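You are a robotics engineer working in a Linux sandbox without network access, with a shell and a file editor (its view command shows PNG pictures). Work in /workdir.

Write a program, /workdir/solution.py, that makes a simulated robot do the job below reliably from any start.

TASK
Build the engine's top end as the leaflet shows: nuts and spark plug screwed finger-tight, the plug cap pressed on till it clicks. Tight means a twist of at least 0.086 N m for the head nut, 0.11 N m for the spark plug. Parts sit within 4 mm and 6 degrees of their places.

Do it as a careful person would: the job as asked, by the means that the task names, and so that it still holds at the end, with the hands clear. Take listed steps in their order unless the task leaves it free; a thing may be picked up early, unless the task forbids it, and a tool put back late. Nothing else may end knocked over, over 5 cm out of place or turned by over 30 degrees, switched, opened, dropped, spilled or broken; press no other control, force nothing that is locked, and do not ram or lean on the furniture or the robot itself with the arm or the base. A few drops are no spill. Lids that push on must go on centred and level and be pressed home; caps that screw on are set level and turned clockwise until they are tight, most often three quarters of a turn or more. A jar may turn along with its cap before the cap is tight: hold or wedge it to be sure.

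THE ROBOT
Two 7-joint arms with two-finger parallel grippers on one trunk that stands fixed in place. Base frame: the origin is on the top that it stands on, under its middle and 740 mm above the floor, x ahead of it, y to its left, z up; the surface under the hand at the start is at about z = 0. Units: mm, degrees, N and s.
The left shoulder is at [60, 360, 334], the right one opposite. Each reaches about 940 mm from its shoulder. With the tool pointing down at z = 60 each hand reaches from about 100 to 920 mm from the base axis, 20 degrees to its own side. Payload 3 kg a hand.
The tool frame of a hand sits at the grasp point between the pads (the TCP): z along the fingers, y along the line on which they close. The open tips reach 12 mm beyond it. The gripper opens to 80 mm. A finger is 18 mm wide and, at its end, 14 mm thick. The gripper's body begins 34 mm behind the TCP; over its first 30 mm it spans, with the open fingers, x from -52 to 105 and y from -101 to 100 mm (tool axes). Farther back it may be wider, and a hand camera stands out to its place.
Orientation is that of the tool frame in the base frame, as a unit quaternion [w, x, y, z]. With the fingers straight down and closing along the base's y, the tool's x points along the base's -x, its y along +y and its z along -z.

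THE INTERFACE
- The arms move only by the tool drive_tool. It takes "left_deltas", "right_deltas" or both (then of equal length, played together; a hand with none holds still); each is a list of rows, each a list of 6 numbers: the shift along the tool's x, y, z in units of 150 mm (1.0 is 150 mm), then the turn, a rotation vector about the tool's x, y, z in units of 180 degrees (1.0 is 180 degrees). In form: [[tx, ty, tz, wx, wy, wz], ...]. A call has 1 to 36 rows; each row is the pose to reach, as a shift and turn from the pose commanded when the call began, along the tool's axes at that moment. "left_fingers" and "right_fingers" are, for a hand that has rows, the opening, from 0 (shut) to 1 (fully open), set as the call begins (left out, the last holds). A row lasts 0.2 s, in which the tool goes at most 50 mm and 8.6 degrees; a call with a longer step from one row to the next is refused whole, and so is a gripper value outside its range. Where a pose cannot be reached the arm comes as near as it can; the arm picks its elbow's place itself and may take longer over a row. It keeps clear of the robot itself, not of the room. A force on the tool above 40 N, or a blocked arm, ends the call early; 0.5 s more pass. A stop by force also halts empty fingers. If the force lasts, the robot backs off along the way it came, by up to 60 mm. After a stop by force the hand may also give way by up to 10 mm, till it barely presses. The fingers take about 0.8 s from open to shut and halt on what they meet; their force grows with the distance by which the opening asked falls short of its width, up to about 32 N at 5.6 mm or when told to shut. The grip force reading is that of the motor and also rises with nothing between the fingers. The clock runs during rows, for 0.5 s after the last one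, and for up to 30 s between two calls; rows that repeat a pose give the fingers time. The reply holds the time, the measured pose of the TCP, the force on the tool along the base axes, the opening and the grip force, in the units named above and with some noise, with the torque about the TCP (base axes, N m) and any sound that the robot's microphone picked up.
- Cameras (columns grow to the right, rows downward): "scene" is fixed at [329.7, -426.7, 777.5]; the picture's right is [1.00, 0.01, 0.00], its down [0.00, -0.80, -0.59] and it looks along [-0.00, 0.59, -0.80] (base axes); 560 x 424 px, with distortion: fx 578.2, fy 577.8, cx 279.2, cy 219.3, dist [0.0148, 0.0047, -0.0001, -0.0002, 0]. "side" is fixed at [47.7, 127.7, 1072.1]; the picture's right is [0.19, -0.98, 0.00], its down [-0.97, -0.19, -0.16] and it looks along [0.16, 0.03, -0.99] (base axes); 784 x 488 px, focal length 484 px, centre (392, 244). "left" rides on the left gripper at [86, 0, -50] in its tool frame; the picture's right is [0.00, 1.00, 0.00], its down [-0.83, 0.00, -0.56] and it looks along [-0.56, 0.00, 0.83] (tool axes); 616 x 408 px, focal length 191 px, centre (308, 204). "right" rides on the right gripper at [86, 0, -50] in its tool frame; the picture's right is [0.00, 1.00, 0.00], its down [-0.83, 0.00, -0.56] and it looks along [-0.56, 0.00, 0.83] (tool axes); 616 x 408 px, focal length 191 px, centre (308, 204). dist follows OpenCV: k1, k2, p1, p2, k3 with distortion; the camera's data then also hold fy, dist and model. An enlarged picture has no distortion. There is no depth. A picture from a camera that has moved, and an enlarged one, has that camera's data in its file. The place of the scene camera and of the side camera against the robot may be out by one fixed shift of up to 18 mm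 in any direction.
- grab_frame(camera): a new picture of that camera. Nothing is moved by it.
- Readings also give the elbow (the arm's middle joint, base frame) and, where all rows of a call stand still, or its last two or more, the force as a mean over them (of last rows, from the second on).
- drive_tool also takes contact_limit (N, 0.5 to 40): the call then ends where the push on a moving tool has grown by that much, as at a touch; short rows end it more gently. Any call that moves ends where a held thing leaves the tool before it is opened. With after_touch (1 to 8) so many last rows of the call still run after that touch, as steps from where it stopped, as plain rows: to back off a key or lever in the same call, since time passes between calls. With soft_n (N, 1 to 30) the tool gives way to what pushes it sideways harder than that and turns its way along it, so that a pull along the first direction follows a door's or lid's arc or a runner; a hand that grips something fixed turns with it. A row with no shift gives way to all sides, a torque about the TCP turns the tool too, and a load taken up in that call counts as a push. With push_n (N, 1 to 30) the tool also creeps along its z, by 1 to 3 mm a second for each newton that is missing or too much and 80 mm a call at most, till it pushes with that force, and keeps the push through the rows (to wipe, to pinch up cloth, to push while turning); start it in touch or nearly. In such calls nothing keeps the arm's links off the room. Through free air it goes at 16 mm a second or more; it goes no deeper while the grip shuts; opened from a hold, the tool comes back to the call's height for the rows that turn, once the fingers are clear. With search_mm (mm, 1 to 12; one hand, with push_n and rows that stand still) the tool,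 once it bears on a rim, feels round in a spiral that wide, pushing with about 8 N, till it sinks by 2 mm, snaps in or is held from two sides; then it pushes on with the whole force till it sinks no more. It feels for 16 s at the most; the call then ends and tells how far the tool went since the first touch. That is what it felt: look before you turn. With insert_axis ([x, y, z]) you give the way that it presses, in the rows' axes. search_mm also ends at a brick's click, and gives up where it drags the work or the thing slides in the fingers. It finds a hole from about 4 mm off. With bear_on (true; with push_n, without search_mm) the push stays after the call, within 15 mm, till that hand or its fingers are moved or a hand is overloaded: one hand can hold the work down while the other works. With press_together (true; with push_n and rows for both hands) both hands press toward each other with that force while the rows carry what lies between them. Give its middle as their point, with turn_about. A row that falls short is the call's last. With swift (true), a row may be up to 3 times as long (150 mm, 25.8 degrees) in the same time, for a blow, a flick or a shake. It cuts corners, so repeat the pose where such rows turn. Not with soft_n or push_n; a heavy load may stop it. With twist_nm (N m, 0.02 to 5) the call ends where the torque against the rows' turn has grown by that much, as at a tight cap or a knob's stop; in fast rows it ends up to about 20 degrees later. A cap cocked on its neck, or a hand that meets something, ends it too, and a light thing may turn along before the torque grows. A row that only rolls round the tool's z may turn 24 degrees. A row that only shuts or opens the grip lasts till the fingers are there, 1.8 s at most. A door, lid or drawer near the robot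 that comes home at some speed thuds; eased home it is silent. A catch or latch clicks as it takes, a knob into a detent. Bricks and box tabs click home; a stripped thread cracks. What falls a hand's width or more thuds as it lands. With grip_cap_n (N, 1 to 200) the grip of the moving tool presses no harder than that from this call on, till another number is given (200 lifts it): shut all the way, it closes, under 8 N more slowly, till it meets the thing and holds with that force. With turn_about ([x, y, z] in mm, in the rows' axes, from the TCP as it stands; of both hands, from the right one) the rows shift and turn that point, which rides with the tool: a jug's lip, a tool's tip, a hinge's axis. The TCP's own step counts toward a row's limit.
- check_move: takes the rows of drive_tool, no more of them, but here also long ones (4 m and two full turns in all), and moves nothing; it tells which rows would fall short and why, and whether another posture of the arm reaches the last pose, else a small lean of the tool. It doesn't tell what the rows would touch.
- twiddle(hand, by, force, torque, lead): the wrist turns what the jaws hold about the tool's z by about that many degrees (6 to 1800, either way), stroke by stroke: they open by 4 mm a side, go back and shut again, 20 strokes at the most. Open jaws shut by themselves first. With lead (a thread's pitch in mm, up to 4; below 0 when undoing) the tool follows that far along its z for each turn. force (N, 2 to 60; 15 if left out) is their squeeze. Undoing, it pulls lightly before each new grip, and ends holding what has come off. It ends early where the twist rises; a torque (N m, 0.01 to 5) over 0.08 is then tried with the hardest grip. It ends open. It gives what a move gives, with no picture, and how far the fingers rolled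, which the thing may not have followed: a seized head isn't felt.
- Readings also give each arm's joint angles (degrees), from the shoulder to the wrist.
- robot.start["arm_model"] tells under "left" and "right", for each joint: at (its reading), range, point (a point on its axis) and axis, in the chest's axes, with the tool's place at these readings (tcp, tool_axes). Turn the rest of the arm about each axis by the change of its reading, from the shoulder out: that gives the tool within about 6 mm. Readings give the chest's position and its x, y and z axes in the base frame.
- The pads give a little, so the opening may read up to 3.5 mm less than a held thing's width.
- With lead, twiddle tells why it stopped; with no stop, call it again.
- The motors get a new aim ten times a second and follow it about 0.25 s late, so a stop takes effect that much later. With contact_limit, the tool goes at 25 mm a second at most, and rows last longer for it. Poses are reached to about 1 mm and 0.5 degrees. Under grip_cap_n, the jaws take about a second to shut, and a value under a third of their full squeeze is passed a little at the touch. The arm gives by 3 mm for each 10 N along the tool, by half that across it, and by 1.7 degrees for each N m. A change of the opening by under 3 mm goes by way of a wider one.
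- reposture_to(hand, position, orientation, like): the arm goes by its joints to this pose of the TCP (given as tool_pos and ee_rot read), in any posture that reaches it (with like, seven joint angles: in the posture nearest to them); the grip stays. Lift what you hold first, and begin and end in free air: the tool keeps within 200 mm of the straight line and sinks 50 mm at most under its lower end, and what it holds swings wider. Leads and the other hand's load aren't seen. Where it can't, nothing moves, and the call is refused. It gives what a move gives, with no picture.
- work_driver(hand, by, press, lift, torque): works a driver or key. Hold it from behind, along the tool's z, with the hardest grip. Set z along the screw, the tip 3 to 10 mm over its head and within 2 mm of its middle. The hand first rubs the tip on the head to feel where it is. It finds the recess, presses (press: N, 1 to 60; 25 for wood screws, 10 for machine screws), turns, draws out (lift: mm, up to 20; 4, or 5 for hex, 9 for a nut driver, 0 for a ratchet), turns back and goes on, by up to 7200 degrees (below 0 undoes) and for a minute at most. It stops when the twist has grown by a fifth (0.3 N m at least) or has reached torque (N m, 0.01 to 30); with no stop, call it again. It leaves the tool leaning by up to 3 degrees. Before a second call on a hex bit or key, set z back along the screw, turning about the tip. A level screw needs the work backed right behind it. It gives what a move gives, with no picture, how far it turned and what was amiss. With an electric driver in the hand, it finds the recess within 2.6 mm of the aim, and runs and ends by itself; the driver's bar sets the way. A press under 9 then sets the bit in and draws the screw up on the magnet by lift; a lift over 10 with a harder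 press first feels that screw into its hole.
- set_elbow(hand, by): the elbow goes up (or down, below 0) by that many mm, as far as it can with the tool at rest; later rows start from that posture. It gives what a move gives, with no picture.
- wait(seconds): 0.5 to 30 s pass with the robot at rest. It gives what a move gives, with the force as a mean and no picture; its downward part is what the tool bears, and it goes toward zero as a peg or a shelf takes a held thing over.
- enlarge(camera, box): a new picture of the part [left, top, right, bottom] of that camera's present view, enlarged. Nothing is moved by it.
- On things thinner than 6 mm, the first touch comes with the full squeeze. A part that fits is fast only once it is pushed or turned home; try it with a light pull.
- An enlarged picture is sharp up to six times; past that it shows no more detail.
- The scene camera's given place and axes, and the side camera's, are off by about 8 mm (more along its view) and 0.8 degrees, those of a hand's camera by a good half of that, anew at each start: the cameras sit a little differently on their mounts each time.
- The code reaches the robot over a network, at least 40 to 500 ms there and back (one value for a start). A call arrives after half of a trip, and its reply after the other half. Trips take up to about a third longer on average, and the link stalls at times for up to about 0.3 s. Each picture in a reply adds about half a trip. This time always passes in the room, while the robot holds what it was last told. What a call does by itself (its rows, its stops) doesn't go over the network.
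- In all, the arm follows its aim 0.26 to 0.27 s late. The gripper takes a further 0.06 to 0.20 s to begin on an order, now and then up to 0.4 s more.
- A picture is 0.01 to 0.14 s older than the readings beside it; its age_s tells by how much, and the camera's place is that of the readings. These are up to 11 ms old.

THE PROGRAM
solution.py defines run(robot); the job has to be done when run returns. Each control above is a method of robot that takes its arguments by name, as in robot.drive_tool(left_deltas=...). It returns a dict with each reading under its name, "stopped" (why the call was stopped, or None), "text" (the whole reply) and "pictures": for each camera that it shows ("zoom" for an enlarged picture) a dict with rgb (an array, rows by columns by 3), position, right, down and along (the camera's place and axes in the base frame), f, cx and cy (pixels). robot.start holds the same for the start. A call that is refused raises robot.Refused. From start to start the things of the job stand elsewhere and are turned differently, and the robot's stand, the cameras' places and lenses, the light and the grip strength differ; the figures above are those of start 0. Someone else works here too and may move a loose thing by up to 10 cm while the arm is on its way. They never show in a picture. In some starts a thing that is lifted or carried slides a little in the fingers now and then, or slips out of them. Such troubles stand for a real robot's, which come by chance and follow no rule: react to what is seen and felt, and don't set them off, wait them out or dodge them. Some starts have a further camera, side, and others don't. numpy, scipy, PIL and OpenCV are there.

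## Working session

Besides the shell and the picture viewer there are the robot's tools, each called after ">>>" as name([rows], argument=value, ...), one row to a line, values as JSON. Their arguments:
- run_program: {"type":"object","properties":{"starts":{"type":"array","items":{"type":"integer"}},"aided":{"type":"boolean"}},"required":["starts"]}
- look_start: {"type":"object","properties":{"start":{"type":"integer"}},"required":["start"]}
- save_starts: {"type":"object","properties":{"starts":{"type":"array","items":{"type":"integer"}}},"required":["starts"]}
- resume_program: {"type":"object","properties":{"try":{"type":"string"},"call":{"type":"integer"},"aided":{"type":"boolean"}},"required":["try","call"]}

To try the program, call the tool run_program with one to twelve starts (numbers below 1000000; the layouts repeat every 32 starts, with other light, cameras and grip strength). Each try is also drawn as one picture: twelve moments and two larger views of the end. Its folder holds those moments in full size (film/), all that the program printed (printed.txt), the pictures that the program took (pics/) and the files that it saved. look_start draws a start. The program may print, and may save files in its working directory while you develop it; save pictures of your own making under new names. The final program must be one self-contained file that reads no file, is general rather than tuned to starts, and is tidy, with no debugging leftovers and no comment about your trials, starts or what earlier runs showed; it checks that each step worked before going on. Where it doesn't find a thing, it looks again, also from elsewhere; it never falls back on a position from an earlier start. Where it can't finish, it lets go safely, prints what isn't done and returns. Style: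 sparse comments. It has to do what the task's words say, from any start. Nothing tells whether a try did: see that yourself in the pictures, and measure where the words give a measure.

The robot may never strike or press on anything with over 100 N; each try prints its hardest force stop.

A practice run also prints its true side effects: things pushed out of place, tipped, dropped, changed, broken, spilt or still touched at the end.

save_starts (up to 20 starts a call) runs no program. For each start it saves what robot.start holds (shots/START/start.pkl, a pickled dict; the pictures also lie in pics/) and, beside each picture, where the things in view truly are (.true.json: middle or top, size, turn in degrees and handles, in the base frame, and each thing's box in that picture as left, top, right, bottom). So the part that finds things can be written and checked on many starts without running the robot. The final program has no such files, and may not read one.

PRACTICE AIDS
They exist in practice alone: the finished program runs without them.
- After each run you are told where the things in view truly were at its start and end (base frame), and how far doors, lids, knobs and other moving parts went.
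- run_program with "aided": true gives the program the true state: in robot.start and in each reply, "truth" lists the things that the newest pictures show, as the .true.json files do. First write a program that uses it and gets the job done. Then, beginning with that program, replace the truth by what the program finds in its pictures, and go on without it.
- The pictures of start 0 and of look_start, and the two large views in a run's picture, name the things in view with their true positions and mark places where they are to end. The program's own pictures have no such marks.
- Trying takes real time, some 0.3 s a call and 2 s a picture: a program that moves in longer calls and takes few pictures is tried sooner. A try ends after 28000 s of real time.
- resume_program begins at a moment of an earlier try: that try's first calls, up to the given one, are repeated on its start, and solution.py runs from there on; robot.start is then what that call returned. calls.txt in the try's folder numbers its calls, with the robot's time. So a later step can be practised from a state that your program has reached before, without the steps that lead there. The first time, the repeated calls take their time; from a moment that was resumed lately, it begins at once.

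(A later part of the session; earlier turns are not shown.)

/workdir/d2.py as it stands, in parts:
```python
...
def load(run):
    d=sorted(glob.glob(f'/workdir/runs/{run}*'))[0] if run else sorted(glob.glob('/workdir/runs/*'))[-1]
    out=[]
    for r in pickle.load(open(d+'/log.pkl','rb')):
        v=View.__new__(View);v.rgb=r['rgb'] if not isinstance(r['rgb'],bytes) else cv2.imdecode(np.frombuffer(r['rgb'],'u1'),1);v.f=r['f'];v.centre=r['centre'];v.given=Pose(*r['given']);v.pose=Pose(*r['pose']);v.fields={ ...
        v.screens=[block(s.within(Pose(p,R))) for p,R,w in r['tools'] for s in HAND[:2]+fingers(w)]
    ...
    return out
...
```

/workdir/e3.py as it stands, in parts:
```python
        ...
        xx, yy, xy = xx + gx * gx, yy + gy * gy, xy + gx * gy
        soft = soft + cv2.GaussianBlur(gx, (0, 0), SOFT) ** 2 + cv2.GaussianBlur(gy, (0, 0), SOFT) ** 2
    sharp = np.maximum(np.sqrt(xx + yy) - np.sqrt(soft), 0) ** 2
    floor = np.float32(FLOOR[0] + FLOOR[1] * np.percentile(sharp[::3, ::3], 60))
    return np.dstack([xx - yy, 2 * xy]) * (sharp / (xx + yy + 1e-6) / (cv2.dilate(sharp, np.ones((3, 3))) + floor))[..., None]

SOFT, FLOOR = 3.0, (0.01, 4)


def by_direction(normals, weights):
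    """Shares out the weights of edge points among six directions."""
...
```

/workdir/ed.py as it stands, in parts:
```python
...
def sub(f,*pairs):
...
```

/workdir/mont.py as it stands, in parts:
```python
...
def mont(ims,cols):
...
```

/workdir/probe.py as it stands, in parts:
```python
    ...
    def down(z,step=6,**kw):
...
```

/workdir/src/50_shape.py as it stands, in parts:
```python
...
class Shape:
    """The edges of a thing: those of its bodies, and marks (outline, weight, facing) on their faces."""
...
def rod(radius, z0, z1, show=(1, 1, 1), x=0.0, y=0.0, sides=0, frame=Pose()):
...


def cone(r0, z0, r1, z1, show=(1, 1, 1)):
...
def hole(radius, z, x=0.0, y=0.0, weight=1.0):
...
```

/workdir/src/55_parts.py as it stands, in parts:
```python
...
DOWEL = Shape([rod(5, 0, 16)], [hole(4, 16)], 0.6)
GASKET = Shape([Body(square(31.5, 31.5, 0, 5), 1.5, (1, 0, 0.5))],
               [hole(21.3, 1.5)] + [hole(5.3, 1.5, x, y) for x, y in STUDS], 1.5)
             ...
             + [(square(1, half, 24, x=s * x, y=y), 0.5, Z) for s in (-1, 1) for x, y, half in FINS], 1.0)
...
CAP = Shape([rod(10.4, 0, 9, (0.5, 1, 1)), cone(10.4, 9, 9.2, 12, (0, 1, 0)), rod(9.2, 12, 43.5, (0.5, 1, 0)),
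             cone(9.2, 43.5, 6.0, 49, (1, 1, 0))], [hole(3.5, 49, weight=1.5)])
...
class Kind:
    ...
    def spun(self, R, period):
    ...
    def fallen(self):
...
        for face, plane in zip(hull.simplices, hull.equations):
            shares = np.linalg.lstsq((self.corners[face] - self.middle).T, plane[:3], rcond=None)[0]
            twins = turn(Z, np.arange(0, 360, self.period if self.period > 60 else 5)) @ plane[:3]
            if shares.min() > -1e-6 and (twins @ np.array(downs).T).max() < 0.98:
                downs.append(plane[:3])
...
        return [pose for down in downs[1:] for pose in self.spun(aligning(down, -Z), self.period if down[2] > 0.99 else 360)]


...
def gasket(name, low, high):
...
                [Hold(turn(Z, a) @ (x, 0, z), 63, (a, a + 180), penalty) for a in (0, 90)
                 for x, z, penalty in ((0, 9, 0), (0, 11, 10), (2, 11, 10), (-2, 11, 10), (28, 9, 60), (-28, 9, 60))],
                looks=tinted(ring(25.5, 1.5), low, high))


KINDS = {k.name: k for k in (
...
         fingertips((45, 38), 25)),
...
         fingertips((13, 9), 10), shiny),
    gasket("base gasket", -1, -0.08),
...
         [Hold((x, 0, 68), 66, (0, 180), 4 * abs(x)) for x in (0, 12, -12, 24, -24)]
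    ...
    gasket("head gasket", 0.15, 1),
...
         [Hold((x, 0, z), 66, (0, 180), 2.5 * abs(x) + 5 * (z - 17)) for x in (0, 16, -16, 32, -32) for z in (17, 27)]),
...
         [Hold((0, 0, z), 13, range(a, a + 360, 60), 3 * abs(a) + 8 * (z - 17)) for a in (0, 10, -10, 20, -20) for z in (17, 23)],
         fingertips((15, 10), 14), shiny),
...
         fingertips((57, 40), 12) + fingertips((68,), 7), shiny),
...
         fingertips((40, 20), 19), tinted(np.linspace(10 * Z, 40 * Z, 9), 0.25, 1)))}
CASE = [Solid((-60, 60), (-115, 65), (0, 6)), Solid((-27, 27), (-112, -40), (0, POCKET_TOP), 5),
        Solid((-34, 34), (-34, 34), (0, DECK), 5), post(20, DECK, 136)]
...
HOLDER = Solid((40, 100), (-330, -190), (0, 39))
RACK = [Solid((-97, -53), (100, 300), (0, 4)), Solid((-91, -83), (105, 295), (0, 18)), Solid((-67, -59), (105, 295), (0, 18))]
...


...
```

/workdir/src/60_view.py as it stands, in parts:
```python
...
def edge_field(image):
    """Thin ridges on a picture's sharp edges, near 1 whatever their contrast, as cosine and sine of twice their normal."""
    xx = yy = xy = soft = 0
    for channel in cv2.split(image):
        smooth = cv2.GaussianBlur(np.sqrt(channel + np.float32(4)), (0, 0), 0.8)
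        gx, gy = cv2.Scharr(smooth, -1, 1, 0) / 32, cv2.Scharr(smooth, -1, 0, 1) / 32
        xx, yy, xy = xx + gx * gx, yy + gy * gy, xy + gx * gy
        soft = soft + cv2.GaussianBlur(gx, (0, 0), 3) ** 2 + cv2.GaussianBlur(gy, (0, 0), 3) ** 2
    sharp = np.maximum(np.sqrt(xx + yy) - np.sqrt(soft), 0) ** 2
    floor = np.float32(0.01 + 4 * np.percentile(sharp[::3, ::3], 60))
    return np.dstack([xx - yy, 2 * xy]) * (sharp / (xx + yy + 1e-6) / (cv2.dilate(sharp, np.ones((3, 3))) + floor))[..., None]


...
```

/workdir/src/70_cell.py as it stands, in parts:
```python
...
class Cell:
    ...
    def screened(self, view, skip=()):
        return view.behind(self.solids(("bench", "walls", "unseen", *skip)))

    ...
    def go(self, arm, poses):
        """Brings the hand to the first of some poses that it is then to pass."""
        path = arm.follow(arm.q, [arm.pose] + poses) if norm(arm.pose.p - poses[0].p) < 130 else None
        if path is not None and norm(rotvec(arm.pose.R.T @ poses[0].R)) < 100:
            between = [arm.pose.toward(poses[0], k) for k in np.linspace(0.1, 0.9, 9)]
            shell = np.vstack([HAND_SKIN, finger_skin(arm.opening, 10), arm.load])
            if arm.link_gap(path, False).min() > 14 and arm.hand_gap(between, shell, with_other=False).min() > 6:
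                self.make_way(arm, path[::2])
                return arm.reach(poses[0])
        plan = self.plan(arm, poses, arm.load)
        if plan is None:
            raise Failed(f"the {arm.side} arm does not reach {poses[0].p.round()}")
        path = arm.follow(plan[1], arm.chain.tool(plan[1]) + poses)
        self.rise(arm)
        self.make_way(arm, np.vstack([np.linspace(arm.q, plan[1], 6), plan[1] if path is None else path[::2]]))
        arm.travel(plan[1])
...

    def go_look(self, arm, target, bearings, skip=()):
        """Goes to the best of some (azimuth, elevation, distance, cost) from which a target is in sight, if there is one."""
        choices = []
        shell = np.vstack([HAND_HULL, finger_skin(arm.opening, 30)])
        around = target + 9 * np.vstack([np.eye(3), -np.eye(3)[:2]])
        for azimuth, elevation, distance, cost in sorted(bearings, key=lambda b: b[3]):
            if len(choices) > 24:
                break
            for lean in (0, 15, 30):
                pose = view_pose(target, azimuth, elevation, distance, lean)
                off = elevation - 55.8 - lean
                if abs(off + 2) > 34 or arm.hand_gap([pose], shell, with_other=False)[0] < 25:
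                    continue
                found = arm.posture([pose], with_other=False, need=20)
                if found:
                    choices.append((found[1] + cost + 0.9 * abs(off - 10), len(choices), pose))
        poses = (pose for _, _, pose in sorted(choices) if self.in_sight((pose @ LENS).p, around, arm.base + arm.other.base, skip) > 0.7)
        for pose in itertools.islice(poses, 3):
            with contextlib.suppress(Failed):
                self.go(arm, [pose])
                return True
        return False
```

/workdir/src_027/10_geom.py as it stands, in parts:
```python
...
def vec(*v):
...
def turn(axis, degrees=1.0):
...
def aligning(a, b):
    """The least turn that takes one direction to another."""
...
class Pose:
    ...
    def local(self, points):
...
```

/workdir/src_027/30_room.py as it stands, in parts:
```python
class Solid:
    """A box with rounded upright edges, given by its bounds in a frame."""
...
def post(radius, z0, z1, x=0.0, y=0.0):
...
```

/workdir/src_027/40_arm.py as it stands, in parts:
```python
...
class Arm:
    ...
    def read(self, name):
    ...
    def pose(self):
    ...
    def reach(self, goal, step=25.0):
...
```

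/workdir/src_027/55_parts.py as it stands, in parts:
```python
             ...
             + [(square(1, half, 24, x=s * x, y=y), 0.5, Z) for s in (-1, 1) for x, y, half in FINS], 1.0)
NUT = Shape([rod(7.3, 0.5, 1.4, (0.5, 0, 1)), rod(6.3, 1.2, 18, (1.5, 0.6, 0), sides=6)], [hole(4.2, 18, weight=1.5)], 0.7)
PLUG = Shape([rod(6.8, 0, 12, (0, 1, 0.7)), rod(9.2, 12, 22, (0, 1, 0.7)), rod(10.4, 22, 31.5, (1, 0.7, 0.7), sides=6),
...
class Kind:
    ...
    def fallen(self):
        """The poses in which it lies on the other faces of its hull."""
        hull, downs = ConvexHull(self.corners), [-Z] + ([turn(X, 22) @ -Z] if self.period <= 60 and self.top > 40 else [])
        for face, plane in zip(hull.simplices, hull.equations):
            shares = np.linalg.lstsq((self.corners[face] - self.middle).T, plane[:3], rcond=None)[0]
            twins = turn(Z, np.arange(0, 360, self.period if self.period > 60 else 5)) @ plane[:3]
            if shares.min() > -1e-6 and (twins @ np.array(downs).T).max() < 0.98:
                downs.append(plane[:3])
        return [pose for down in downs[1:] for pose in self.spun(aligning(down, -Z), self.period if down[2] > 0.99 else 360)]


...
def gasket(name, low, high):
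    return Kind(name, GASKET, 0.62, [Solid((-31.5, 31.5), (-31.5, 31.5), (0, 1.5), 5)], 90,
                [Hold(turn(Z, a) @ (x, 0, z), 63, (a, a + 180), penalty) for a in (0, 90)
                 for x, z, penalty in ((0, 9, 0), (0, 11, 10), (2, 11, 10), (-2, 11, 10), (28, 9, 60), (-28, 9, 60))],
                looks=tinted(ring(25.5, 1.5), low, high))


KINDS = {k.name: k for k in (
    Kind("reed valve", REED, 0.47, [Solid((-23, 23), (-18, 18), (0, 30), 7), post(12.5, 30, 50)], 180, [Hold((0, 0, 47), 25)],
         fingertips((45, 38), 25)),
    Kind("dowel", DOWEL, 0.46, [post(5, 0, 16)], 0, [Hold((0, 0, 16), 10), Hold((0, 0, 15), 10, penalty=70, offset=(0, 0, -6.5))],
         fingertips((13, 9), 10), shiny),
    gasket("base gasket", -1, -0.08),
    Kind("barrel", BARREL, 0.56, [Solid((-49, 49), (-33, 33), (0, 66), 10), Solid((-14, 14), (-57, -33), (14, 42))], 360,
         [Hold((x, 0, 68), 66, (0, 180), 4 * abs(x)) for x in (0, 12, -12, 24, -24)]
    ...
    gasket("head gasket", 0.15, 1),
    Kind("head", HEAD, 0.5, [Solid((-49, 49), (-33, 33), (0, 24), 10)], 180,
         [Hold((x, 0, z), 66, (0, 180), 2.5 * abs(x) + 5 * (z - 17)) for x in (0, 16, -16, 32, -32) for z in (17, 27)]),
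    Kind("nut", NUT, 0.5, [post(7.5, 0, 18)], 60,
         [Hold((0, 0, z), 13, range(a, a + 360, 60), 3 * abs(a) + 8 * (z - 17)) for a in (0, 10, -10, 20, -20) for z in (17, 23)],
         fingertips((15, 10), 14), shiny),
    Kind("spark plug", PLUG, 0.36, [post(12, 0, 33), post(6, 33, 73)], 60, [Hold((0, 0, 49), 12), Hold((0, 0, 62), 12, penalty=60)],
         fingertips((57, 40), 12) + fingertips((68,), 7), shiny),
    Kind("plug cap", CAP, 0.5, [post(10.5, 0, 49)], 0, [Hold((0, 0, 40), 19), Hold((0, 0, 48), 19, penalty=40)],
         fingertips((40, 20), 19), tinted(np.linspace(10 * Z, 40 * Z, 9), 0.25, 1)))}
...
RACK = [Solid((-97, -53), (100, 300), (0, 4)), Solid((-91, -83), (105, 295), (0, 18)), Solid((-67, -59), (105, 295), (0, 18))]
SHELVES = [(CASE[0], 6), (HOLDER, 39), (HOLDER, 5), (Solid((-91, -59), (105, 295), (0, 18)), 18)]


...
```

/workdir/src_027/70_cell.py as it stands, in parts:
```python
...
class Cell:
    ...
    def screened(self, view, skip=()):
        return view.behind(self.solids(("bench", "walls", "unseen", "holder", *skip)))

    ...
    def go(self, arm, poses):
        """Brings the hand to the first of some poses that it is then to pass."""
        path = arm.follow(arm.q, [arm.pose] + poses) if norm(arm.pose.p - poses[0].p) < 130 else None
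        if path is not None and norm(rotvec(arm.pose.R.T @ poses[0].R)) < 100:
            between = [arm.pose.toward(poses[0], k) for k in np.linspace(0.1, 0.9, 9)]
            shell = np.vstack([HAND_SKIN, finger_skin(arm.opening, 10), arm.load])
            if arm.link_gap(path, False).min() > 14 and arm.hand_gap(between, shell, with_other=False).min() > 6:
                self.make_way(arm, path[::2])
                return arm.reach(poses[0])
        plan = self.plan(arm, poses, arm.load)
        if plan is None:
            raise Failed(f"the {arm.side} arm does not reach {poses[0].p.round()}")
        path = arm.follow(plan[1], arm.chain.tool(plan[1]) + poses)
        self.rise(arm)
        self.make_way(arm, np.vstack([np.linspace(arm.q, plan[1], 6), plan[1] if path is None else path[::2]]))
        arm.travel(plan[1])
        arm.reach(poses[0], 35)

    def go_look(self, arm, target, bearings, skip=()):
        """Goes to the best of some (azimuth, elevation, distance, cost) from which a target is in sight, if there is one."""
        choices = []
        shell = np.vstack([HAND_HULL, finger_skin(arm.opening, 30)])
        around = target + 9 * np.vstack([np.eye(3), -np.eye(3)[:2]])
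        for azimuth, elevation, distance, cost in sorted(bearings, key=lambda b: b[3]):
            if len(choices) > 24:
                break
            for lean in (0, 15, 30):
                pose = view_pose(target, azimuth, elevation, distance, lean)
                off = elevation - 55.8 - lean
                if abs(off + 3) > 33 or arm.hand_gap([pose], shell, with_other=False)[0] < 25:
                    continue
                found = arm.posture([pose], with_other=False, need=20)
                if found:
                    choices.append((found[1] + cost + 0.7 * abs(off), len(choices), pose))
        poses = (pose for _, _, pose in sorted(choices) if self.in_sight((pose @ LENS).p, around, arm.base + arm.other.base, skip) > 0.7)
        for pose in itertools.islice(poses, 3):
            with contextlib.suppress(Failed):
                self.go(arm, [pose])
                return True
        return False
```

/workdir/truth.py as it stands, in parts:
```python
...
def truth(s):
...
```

```bash
cd /workdir; cat > e4.py <<'E'
from ed import sub
s=open('src/55_parts.py').read()
a=s.index('PLUG = Shape');b=s.index('CAP = Shape')
s=s[:a]+'''PLUG = Shape([rod(6.7, 0, 11.5, (0, 0.7, 0.4)), rod(9.3, 11.5, 22.4, (0, 0.7, 0.5)), rod(10, 22.4, 31.6, (1, 0.4, 0.2), sides=6),
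              rod(8.1, 31.6, 33, (0.7, 0, 0)), rod(5.8, 33, 58, (0, 1, 0.5)), cone(5.8, 58, 5.1, 63.6, (0, 1, 0)),
              rod(2.7, 63.6, 72.2, (2, 0.7, 0))])
'''+s[b:]
open('src/55_parts.py','w').write(s)
sub('55_','(1.5, 0.6, 0), sides=6','(1.5, 0.4, 0), sides=6',
'''        hull, downs = ConvexHull(self.corners), [-Z] + ([turn(X, 22) @ -Z] if self.period <= 60 and self.top > 40 else [])
''','''        hull, downs = ConvexHull(self.corners), [-Z] + [turn(X, 22) @ -Z] * (self.name == "spark plug")
''','''        return [pose for down in downs[1:] for pose in self.spun(aligning(down, -Z), self.period if down[2] > 0.99 else 360)]
''','''        if self.shape in (DOWEL, GASKET, PLUG):  # these are the same upside down, or do not stay so
            downs = [down for down in downs if down[2] < 0.95]
        return [pose for down in downs[1:] for pose in self.spun(aligning(down, -Z), self.period if down[2] > 0.99 else 360)]
''','''"""The poses in which it lies on the other faces of its hull."""''','"""The poses in which it lies on the other faces of its hull or, for the plug, leans in a hole."""',
'GASKET, 0.62','GASKET, 0.55','REED, 0.47','REED, 0.39','DOWEL, 0.46','DOWEL, 0.37','BARREL, 0.56','BARREL, 0.47','HEAD, 0.5,','HEAD, 0.42,','NUT, 0.5,','NUT, 0.44,','PLUG, 0.36','PLUG, 0.34','CAP, 0.5,','CAP, 0.47,',
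'''SHELVES = [(CASE[0], 6), (HOLDER, 39), (HOLDER, 5), (Solid((-91, -59), (105, 295), (0, 18)), 18)]
''','''RACK_TOP, PLUG_HOLE = Solid((-91, -59), (105, 295), (0, 18)), post(16, 0, 5, 70, -218)
''')
sub('60_','SOFT, FLOOR = 3.0, (0.01, 4)\n\n\n','','(0, 0), SOFT) ** 2 + cv2.GaussianBlur(gy, (0, 0), SOFT)','(0, 0), 3) ** 2 + cv2.GaussianBlur(gy, (0, 0), 3)','FLOOR[0] + FLOOR[1] *','0.01 + 4 *')
sub('70_','("bench", "walls", "unseen", "holder", *skip)','("bench", "walls", "unseen", *skip)',
'found[1] + cost + 0.7 * abs(off),','found[1] + cost + 0.9 * abs(off - 10),','if abs(off + 3) > 33 or','if abs(off + 2) > 34 or',
'arm.reach(poses[0], 35)','arm.reach(poses[0], 12)')
E
python3 e4.py; cat > v1.py <<'E'
from d2 import *
V=[v for v in load('027_start153') if 'engine' in v.rec][1];E=Pose(*V.rec['E'])
def back(uv,z):
    d=V.pose.R@np.r_[(vec(*uv)-V.centre)/V.f,1];return E.local(V.pose.p+d*(z+E.p[2]-V.pose.p[2])/d[2])
for uv in ((617,677),(605,677),(477,660),(529,694),(438,637),(650,717)): print(uv,back(uv,39))
V=[v for v in load('027_start137')]
print([(k,v.rec['t'],v.rgb.shape[0]) for k,v in enumerate(V)][12:26])
cv2.imwrite('v/a.png',mont([cv2.resize(V[k].rgb[...,::-1],(770,510)) for k in (14,15,16,17)],2))
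E
python3 v1.py; python3 -c "
from truth import truth
print([t for t in truth(36) if t['name']=='spark plug'])"
```

```text
(617, 677) [  61.89 -201.05   39.  ]
(605, 677) [  61.88 -208.24   39.  ]
(477, 660) [  51.28 -284.87   39.  ]
(529, 694) [  72.29 -253.97   39.  ]
(438, 637) [  37.14 -307.96   39.  ]
(650, 717) [  86.65 -181.28   39.  ]
[(12, 86.1, 816), (13, 128.0, 408), (14, 132.3, 408), (15, 134.3, 408), (16, 146.7, 816), (17, 165.1, 816), (18, 206.9, 408), (19, 206.9, 408), (20, 217.6, 816), (21, 224.9, 816), (22, 229.9, 816), (23, 270.9, 408), (24, 274.5, 408), (25, 280.8, 816)]
[{'name': 'spark plug', 'centre': [385.0, -108.0, 40.0], 'size': [24.0, 21.0, 72.0], 'yaw': 28.0, 'tilt': 24, 'foot_top_z': [1.0, 80.0], 'box': [0, 26, 34, 44]}]
```

View /workdir/v/a.png

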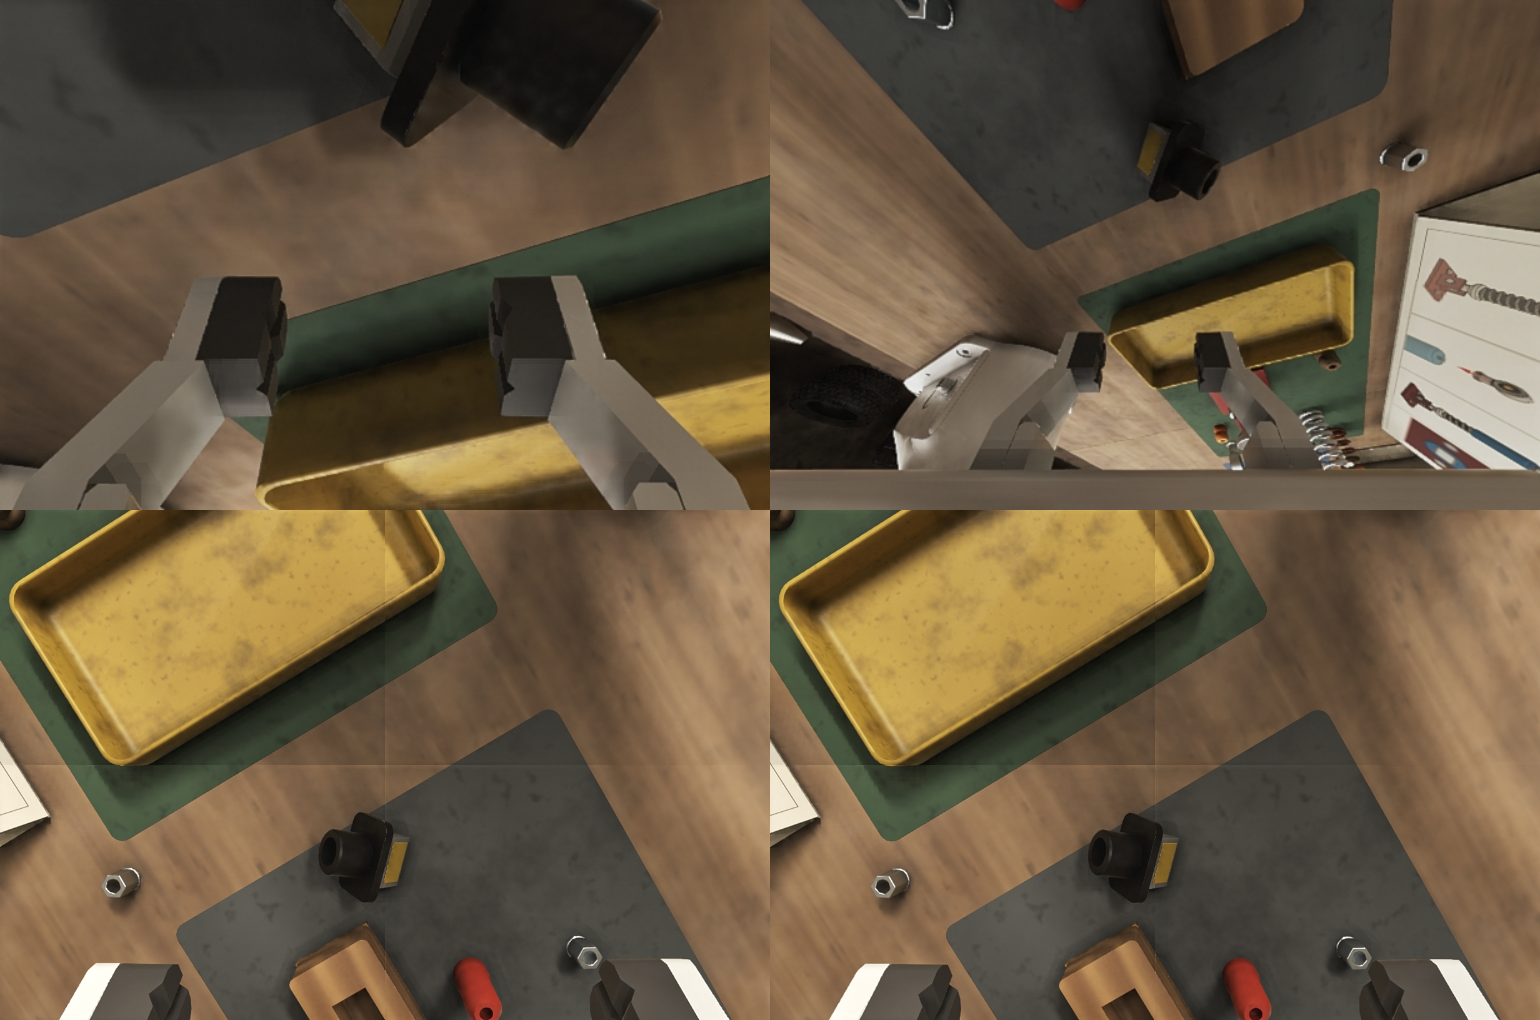

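```bash
cd /workdir; wc -l src/*; cat src/55_parts.py; cat src/75_find.py
```

```text
    92 src/10_geom.py
    81 src/20_kin.py
    75 src/30_room.py
   210 src/40_arm.py
    91 src/50_shape.py
   145 src/55_parts.py
   240 src/60_view.py
   180 src/70_cell.py
   213 src/75_find.py
   156 src/80_grip.py
   232 src/85_hands.py
   307 src/90_job.py
    12 src/95_run.py
  2034 total
STUDS = [(-23.0, 23.0), (23.0, -23.0), (-23.0, -23.0), (23.0, 23.0)]
DECK, STUD_TOP, POCKET_TOP, POCKET_Y = 100.0, 201.0, 78.0, -85.0
FINS = [(4.4, 21.5, 10.5), (4.4, -21.5, 10.5), (13.3, 0, 32), (23, 0, 15.5), (31.3, 0, 32), (38.3, 0, 30.5), (45.7, 0, 25.5)]
SIDEWAYS = Pose((0, 0, 0), turn(Y, 90))

ENGINE = Shape(
    [Body(square(59.8, 90, 0, 0, y=-24.9), 5.8, (1, 0, 0.5)),
     Body(square(27, 33, 6, 5, y=-79), POCKET_TOP, (1, 0.3, 0.3)),
     Body(square(34, 34, 86, 6), DECK, (1, 0, 0)),
     rod(45, -34, 34, (0, 0, 0), frame=Pose((0, 0, 50)) @ SIDEWAYS),
     rod(7.5, -64, 64, (0, 0, 0), frame=Pose((0, 0, 50)) @ SIDEWAYS),
     rod(19.8, DECK, 134, (0, 1, 0))] + [rod(3.4, DECK, STUD_TOP, (2, 1, 0), x, y) for x, y in STUDS],
    [(square(10.5, 15.5, POCKET_TOP, y=POCKET_Y), 2, Z)] + [hole(5.3, DECK, x, y) for x, y in STUDS[::2]], 2.0)
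REED = Shape([Body(square(15, 3, 0), square(15, 9.6, 20), (0, 0.5, 0.5)), Body(square(15, 9.6, 20), 25, (0, 0.5, 0)),
              Body(square(23, 18, 25, 7), 30, (1, 0.5, 1)), rod(12.5, 30, 49.5, (1, 1, 0.3))], [hole(8, 50)])
DOWEL = Shape([rod(5, 0, 16)], [hole(4, 16)], 0.6)
GASKET = Shape([Body(square(31.5, 31.5, 0, 5), 1.5, (1, 0, 0.5))],
               [hole(21.3, 1.5)] + [hole(5.3, 1.5, x, y) for x, y in STUDS], 1.5)
BARREL = Shape([Body(square(49, 33, 14, 10), 66, (1, 0.2, 0)), Body(square(33, 33, 0, 5), 14, (0, 0, 0)),
                rod(14, 33, 57, (1, 0.7, 0), frame=Pose((0, 0, 28), turn(X, 90)))],
               [(square(30.5, 30.5, 66, 5), 1, Z), hole(20, 66)] + [hole(5.2, 66, x, y, 1.5) for x, y in STUDS], 1.5)
HEAD = Shape([Body(square(48.5, 33, 0, 11), 5, (0.3, 0, 0.5)), Body(square(46, 31, 5, 8), 23.5, (0, 0, 0))],
             [hole(11.3, 24), hole(7.3, 24)] + [hole(r, 24, x, y) for x, y in STUDS for r in (4.3, 7.2)]
             + [(square(1, half, 24, x=s * x, y=y), 0.5, Z) for s in (-1, 1) for x, y, half in FINS], 1.0)
NUT = Shape([rod(7.3, 0.5, 1.4, (0.5, 0, 1)), rod(6.3, 1.2, 18, (1.5, 0.4, 0), sides=6)], [hole(4.2, 18, weight=1.5)], 0.7)
PLUG = Shape([rod(6.7, 0, 11.5, (0, 0.7, 0.4)), rod(9.3, 11.5, 22.4, (0, 0.7, 0.5)), rod(10, 22.4, 31.6, (1, 0.4, 0.2), sides=6),
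              rod(8.1, 31.6, 33, (0.7, 0, 0)), rod(5.8, 33, 58, (0, 1, 0.5)), cone(5.8, 58, 5.1, 63.6, (0, 1, 0)),
              rod(2.7, 63.6, 72.2, (2, 0.7, 0))])
CAP = Shape([rod(10.4, 0, 9, (0.5, 1, 1)), cone(10.4, 9, 9.2, 12, (0, 1, 0)), rod(9.2, 12, 43.5, (0.5, 1, 0)),
             cone(9.2, 43.5, 6.0, 49, (1, 1, 0))], [hole(3.5, 49, weight=1.5)])
SHEET = Pose((0, 0, 0), turn(X, -28.7))
LEAFLET = Shape([Body(square(210, 0.5, 0), 301, frame=SHEET)], step=5)


class Hold:
    """Where a part may be gripped: about a point, at some turns of the hand, with the tool offset along its own axes."""

    def __init__(self, point, width, yaws=range(0, 360, 10), penalty=0.0, offset=(0, 0, 0)):
        self.point, self.width, self.yaws, self.penalty, self.offset = point, width, yaws, penalty, offset


def fingertips(heights, width, yaws=range(0, 360, 10)):
    """Holds by the very ends of the fingers, for a part in a tight place."""
    return [Hold((0, 0, z), width, yaws, 6 * abs(x) + 3 * abs(z - heights[0]), (x, 0, -8)) for z in heights for x in (0, 5, -5)]


class Kind:
    """A kind of part. Its edges match by about `usual`; it is the same after a turn of `period` (0: any turn)."""

    def __init__(self, name, shape, usual, solids, period, holds, scant_holds=(), looks=lambda view, pose, shape: True):
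        self.name, self.shape, self.solids, self.period = name, shape, solids, period
        self.usual, self.looks, self.holds, self.scant_holds = usual, looks, holds, scant_holds
        self.top = max(s.bounds[2, 1] for s in solids)
        self.skin = np.vstack([s.skin(16) for s in solids])
        self.middle = vec(0, 0, self.top / 2)
        self.size = 2 * norm(self.skin - self.middle, axis=1).max()
        self.corners = np.vstack([body.corners for body in shape.bodies])
        self.grain = float(np.clip(self.size / 25, 1.5, 4))

    def laid(self, R):
        """The pose of this orientation with the middle over the origin and the lowest point on it."""
        return Pose(np.r_[-(R @ self.middle)[:2], -(self.corners @ R[2]).min()], R)

    def spun(self, R, period):
        step = np.degrees(4 * self.grain / self.size)
        return [self.laid(turn(Z, a) @ R) for a in np.linspace(0, period, int(period / step) + 1, endpoint=False)]

    def standing(self):
        return self.spun(np.eye(3), self.period)

    def fallen(self):
        """The poses in which it lies on the other faces of its hull or, for the plug, leans in a hole."""
        hull, downs = ConvexHull(self.corners), [-Z] + [turn(X, 22) @ -Z] * (self.name == "spark plug")
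        for face, plane in zip(hull.simplices, hull.equations):
            shares = np.linalg.lstsq((self.corners[face] - self.middle).T, plane[:3], rcond=None)[0]
            twins = turn(Z, np.arange(0, 360, self.period if self.period > 60 else 5)) @ plane[:3]
            if shares.min() > -1e-6 and (twins @ np.array(downs).T).max() < 0.98:
                downs.append(plane[:3])
        if self.shape in (DOWEL, GASKET, PLUG):  # these are the same upside down, or do not stay so
            downs = [down for down in downs if down[2] < 0.95]
        return [pose for down in downs[1:] for pose in self.spun(aligning(down, -Z), self.period if down[2] > 0.99 else 360)]


def shiny(view, pose, shape):
    """Whether the light varies along a part's edges as it does on bare metal."""
    colours = view.colours(pose.at(shape.seen_from(pose.local(view.pose.p), 150)[0]))
    return len(colours) > 5 and np.ptp(np.percentile(np.sqrt(colours.mean(1)), (10, 95))) > 1.6


def tinted(spots, low, high):
    """A test of how much redder than green a part is at some spots, those in glare left out."""
    def test(view, pose, _):
        r, g, _ = view.colours(pose.at(spots)).T
        redness = ((r - g) / (r + g))[np.maximum(r, g) < 248]
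        return np.sum((low < redness) & (redness < high)) > 0.4 * max(len(redness), 6)
    return test


def gasket(name, low, high):
    return Kind(name, GASKET, 0.55, [Solid((-31.5, 31.5), (-31.5, 31.5), (0, 1.5), 5)], 90,
                [Hold(turn(Z, a) @ (x, 0, z), 63, (a, a + 180), penalty) for a in (0, 90)
                 for x, z, penalty in ((0, 9, 0), (0, 11, 10), (2, 11, 10), (-2, 11, 10), (28, 9, 60), (-28, 9, 60))],
                looks=tinted(ring(25.5, 1.5), low, high))


KINDS = {k.name: k for k in (
    Kind("reed valve", REED, 0.39, [Solid((-23, 23), (-18, 18), (0, 30), 7), post(12.5, 30, 50)], 180, [Hold((0, 0, 47), 25)],
         fingertips((45, 38), 25)),
    Kind("dowel", DOWEL, 0.37, [post(5, 0, 16)], 0, [Hold((0, 0, 16), 10), Hold((0, 0, 15), 10, penalty=70, offset=(0, 0, -6.5))],
         fingertips((13, 9), 10), shiny),
    gasket("base gasket", -1, -0.08),
    Kind("barrel", BARREL, 0.47, [Solid((-49, 49), (-33, 33), (0, 66), 10), Solid((-14, 14), (-57, -33), (14, 42))], 360,
         [Hold((x, 0, 68), 66, (0, 180), 4 * abs(x)) for x in (0, 12, -12, 24, -24)]
         + [Hold((x, 0, 70), 29, (90, 270), 150) for x in (34.5, -34.5)]),
    gasket("head gasket", 0.15, 1),
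    Kind("head", HEAD, 0.42, [Solid((-49, 49), (-33, 33), (0, 24), 10)], 180,
         [Hold((x, 0, z), 66, (0, 180), 2.5 * abs(x) + 5 * (z - 17)) for x in (0, 16, -16, 32, -32) for z in (17, 27)]),
    Kind("nut", NUT, 0.44, [post(7.5, 0, 18)], 60,
         [Hold((0, 0, z), 13, range(a, a + 360, 60), 3 * abs(a) + 8 * (z - 17)) for a in (0, 10, -10, 20, -20) for z in (17, 23)],
         fingertips((15, 10), 14), shiny),
    Kind("spark plug", PLUG, 0.34, [post(12, 0, 33), post(6, 33, 73)], 60, [Hold((0, 0, 49), 12), Hold((0, 0, 62), 12, penalty=60)],
         fingertips((57, 40), 12) + fingertips((68,), 7), shiny),
    Kind("plug cap", CAP, 0.47, [post(10.5, 0, 49)], 0, [Hold((0, 0, 40), 19), Hold((0, 0, 48), 19, penalty=40)],
         fingertips((40, 20), 19), tinted(np.linspace(10 * Z, 40 * Z, 9), 0.25, 1)))}
CASE = [Solid((-60, 60), (-115, 65), (0, 6)), Solid((-27, 27), (-112, -40), (0, POCKET_TOP), 5),
        Solid((-34, 34), (-34, 34), (0, DECK), 5), post(20, DECK, 136)]
CASE += [post(r, -h, h).within(Pose((0, 0, 50)) @ SIDEWAYS) for r, h in ((45, 37), (18, 45), (8, 65))]
CASE += [post(3.5, DECK, STUD_TOP, x, y) for x, y in STUDS] + [post(7, 0, 12, x, y) for x in (-49, 49) for y in (-104, 54)]
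HOLDER = Solid((40, 100), (-330, -190), (0, 39))
RACK = [Solid((-97, -53), (100, 300), (0, 4)), Solid((-91, -83), (105, 295), (0, 18)), Solid((-67, -59), (105, 295), (0, 18))]
RACK_TOP, PLUG_HOLE = Solid((-91, -59), (105, 295), (0, 18)), post(16, 0, 5, 70, -218)


class Thing:
    def __init__(self, kind, pose):
        self.kind, self.pose = kind, pose

    @property
    def middle(self):
        return self.pose.at(self.kind.middle)

    def solids(self):
        return [s.within(self.pose) for s in self.kind.solids]


BENCH = (-310, 250), (-440, 400)
SURE, LIKELY = 0.75, 0.55
LOOKOUTS = [[(-100, 170), (-100, -200), (70, 170), (70, -200)], [(-200, -20), (140, 0), (-40, 300), (-40, -330)],
            [(-230, 270), (150, 300), (-230, -330), (150, -330)]]


def find_engine(cell):
    """The crankcase's rough pose, from whichever camera shows it."""
    rests = [upright((0, 0, 0), yaw) for yaw in range(0, 360, 10)]
    cameras = [c for c in ("scene", "left", "side", "right") if c in cell.robot.start["pictures"]]
    for arm in [None] + cell.arms:
        if arm:
            cell.go(arm, [hand_pose((330, 0.7 * arm.shoulder[1], 480), 0, 20)])
        for camera in [arm.side, "scene"] if arm else cameras:
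            wide, found = View(cell.picture(camera)), [(0, None)]
            for pose in sweep(ENGINE, wide, rests, grid((100, 650), (-700, 800), 8), 8, 3):
                middle, size = pose.at((0, -25, 90)), vec(*wide.rgb.shape[1::-1])
                half = size / 2 * np.clip(290 * wide.scale(middle) / size[1], 1 / 6, 0.9)
                centre = np.clip(wide.project(middle), half, size - half)
                view = View(cell.picture(camera, np.r_[centre - half, centre + half]))
                pose = nudged(pose, adjust(ENGINE, [view], lambda x, _: nudged(pose, x), (10, 10, 10, 1, 1, 5), (4, 2, 1, 0.7)))
                found.append((match(ENGINE, [view], [pose], 0.7)[0] * view.shows(pose.at(ENGINE.points)).mean(), pose))
            score, pose = max(found, key=lambda f: f[0])
            if score > 0.4:
                return upright(pose.p * vec(1, 1, 0), pose.yaw)
    raise Failed("the crankcase was not found")


def calibrate(cell, arm):
    """Finds how a camera truly sits on its hand, and the engine's exact pose, from views all round it."""
    engine, views, target = cell.engine, [], cell.engine.at((0, -25, 100))
    near = np.degrees(np.arctan2(*(arm.shoulder - target)[1::-1]))
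    for azimuth, elevation in ((near - 75, 55), (near - 30, 88), (near, 50), (near + 75, 55), (near + 140, 70)):
        if cell.go_look(arm, target, [(azimuth + d, elevation + e, r, 2 * abs(d) + 2 * abs(e) + abs(r - 280) / 2)
                                      for d in (0, -20, 20, -40, 40) for e in (0, -15, 15) for r in (280, 360)], ("engine",)):
            views.append(cell.look(arm, target, 240))
    if len(views) < 3:
        return False

    def place(x, view):
        return view.pose @ (view.given @ nudged(Pose(), x[:6])).inv @ nudged(engine, np.r_[x[6:9], 0, 0, x[9]])

    def misses(x):
        return np.concatenate([x / spread] + [(v.project(place(x, v).at(corners)) - uv).ravel() / 8 for v, uv in zip(views, seen)])

    spread = vec(6, 6, 8, 0.7, 0.7, 0.7, 25, 25, 0.7, 2)
    corners = square(25, 55, 0, y=-30)
    corners = np.vstack([corners, corners * 0.5 + 200 * Z])
    seen = [view.project((engine + register(view, ENGINE, engine, 55)[0]).at(corners)) for view in views]
    x = least_squares(misses, np.zeros(10), loss="soft_l1").x
    x = adjust(ENGINE, views, place, spread, (2.5, 1.5, 0.8, 0.4, 0.25, 0.25), x)
    arm.mount = nudged(Pose(), x[:6])
    arm.engine = nudged(engine, np.r_[x[6:9], 0, 0, x[9]])
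    return sum(match(ENGINE, [v], [place(x, v)], 0.3)[0] > 0.35 for v in views) >= 3


def prepare(cell):
    """Finds the engine and makes the hands' cameras ready."""
    cell.fixed["unseen"] = [Solid((0, 2000), (-2000, 2000), (0, 280))]
    engine = find_engine(cell)
    cell.furnish(engine, 35)
    cell.fixed["unseen"] = [Solid(*BENCH, (0, 75), 0, engine),
                            Solid((-340, 340), (0, 300), (0, 310), 0, engine @ upright((90, 0, 0), -90) @ SHEET)]
    for arm in sorted(cell.arms, key=lambda a: norm(a.shoulder - engine.p)):
        for _ in range(2 if norm((arm.shoulder - engine.p)[:2]) < 850 else 0):
            if calibrate(cell, arm):
                cell.ready.append(arm)
                cell.furnish(cell.ready[0].engine)
                break
    if not cell.ready:
        raise Failed("the crankcase could not be measured")


class Finder:
    """Finds the parts in the hands' pictures and keeps the cell's list of things up to date."""

    def __init__(self, cell):
        self.cell, self.rng = cell, np.random.default_rng(0)

    def spots(self, kind, area):
        """The free places in an area of the engine's frame where a part could lie, at the height of what bears it."""
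        flat = grid(*area, kind.grain)
        spots = [flat]
        for shelf, height in SHELVES[:3 + kind.name.endswith("gasket")]:
            spots.append(flat[shelf.distance(flat + Z) < 0] + height * Z)
        spots = self.cell.engine.at(np.vstack(spots))
        solids = self.cell.solids(("bench", "unseen", "holder")) + [s.grown(-8) for a in self.cell.arms for s in a.base[1:]]
        return spots[gap(solids, (spots + Z * min(kind.top / 2, 5))[:, None], most=5) > 0.5]

    def score(self, kind, views, pose, known=False):
        """How surely a part shows at a pose, from 0 to about 1; each view may be out by a little."""
        total, count = 0.0, 0.3
        for view in views:
            shown = view.edges(kind.shape, pose)[2].sum() / kind.shape.seen_from(pose.local(view.pose.p))[2].sum()
            if shown > 0.25:
                shift, fit = register(view, kind.shape, pose, doubt=0.8)
                likely = known or kind.looks(view, pose + shift, kind.shape)
                total, count = total + shown * fit * (1 if likely else 0.4), count + shown
        return total / count / kind.usual

    @staticmethod
    def promise(kind, views, pose):
        """A quick, rough score of a pose in all the views that show it."""
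        fits = [match(kind.shape, [view], [pose], 0.6 * kind.grain)[0] * (1 if kind.looks(view, pose, kind.shape) else 0.6)
                for view in views if view.shows(pose.at([kind.middle]))[0]]
        return sum(fits) / (len(fits) + 0.3)

    def fit(self, kind, views, pose, coarse=2.0, fine=0.8):
        """The pose near this one that fits the views best."""
        level = pose.tilt < 1
        spin = 8 if kind.period or not level else 0.02
        for width in (coarse, fine):
            pivot, start = pose.at(kind.middle), pose
            spread = (3, 3, 0.2, 0.02, 0.02, spin) if level else (3, 3, 0.5, 3, 3, spin)
            x = adjust(kind.shape, views, lambda x, _: nudged(start, x, pivot), spread, (width, width / 2))
            pose = nudged(start, x, pivot)
        if kind.period < 360:
            return pose
        return max((pose, pose @ upright((0, 0, 0), 180)), key=lambda p: sum(
            (match(kind.shape, [v], [p], 0.8)[0] - 0.15) * v.edges(kind.shape, p)[2].sum() for v in views))

    def candidates(self, kind, views, rests, area):
        """Likely places of a kind of part in an area, as (score, thing)."""
        spots, found = self.spots(kind, area), []
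        views = [self.cell.screened(view) for view in views]
        for view in views:
            poses = sweep(kind.shape, view, rests, spots, kind.grain, 6 if kind.size > 80 else 25)
            for pose in sorted(poses, key=lambda p: -self.promise(kind, views, p))[:self.missing(kind) + 2]:
                if all(norm(pose.at(kind.middle) - thing.middle) > 2 * kind.grain + 3 or score < SURE for score, thing in found):
                    pose = self.fit(kind, views, pose, kind.grain)
                    found.append((self.score(kind, views, pose), Thing(kind, pose)))
            if sum(score > 0.9 for score, _ in found) >= self.missing(kind):
                break
        return found

    def missing(self, kind):
        return self.cell.wanted.count(kind.name) - sum(thing.kind is kind for thing in self.cell.things)

    def accept(self, found, least):
        for score, thing in sorted(found, key=lambda f: -f[0]):
            core = thing.pose.at(thing.kind.middle + 0.5 * (thing.kind.skin - thing.kind.middle))
            apart = gap([s for other in self.cell.things for s in other.solids()], core) > 0
            if score > least and apart and self.missing(thing.kind) > 0:
                log("found", thing.kind.name, score, self.cell.engine.local(thing.middle), thing.pose.tilt, setattr(thing, "score", score))
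                self.cell.things.append(thing)

    def detect(self, views, area, least):
        """Adds the missing parts that these views show: large ones first, standing ones before fallen ones."""
        doubtful = []
        for rests, large in ((Kind.standing, True), (Kind.standing, False), (Kind.fallen, False), (Kind.fallen, True)):
            kinds = [k for k in KINDS.values() if self.missing(k) > 0 and (k.size > 80) == large]
            doubtful += [f for k in kinds for f in self.candidates(k, views, rests(k), area)]
            self.accept(doubtful, SURE if rests is Kind.standing else least)

    def find_leaflet(self, views):
        rests = [self.cell.engine.R @ turn(Z, yaw) for yaw in np.arange(-112, -67, 1.5)]
        spots = self.cell.engine.at(grid((90, 280), (-190, 190), 5))
        views = [self.cell.screened(view) for view in views]
        poses = [Pose(p, R) for p in spots[::7] for R in rests[::2]]
        best = poses[len(poses) // 2 + len(rests) // 4]
        pose = poses[match(LEAFLET, views, [best] + poses, 6)[1:].argmax()]
        pose = nudged(pose, adjust(LEAFLET, views, lambda x, _: nudged(pose, x), (15, 15, 0.5, 0.3, 0.3, 3), (8, 4, 2, 1)))
        self.cell.fixed["leaflet"] = [Solid((-220, 220), (-3, 160), (-20, 308), 0, pose @ SHEET)]
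        log("leaflet", match(LEAFLET, views, [pose], 1)[0])

    def overlook(self, target, size, distance, tiles=1):
        """A view of a place from above, as a list that is empty if no hand gets there."""
        bearings = [(a, e, distance + d, 4 * (90 - e) + abs(d) + self.rng.uniform(0, 60))
                    for a in range(0, 360, 30) for e in (90, 80, 65) for d in (0, 50, -50)]
        for arm in sorted(self.cell.ready, key=lambda a: norm(a.shoulder - target)):
            if self.cell.go_look(arm, target, bearings, self.cell.things + ["engine", *KINDS]):
                return [self.cell.look(arm, target, size, tiles)]
        return []

    def survey(self, kinds=KINDS.values(), rounds=2):
        """Looks over the whole bench, and again from elsewhere while one of these kinds is missing."""
        for lookouts in LOOKOUTS[:rounds]:
            views = [view for x, y in lookouts for view in self.overlook(self.cell.engine.at((x, y, 0)), 520, 430, 2)]
            if "leaflet" not in self.cell.fixed:
                self.find_leaflet(views)
            self.detect(views, BENCH, LIKELY)
            self.cell.fixed.pop("unseen", None)
            if not any(self.missing(kind) for kind in kinds):
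                break

    def search(self, kind, around=None, views=()):
        """Looks for a missing part: first round a place, then everywhere."""
        count = self.missing(kind)
        if around is not None:
            area = self.cell.engine.local(around)[:2, None] + (-135, 135)
            self.accept(self.candidates(kind, views, kind.standing(), area), SURE)
            for least in (SURE, LIKELY):
                if self.missing(kind) == count:
                    self.detect(self.overlook(around * vec(1, 1, 0), 300, 300, 2), area, least)
        if self.missing(kind) == count:
            self.survey([kind], len(LOOKOUTS))

    def confirm(self, thing, views, reach=0.0):
        """Corrects a thing's pose from close views, and tells whether it is there."""
        kind, views = thing.kind, [self.cell.screened(view, (thing,)) for view in views]
        poses = [thing.pose]
        if reach:
            spots = thing.pose.p + grid((-reach, reach), (-reach, reach), kind.grain / 2)
            poses += sweep(kind.shape, views[0], [Pose((0, 0, 0), thing.pose.R)], spots, kind.grain / 2)
        poses = [self.fit(kind, views, pose, kind.grain / 2 if reach else 0.8, 0.3) for pose in poses]
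        scores = [self.score(kind, views, pose, True) for pose in poses]
        log("confirm", kind.name, np.array(scores), poses[np.argmax(scores)].p - thing.pose.p)
        note(views[-1], kind.name, poses[np.argmax(scores)])
        if max(scores) > LIKELY:
            thing.pose = poses[np.argmax(scores)]
        return max(scores) > LIKELY
```

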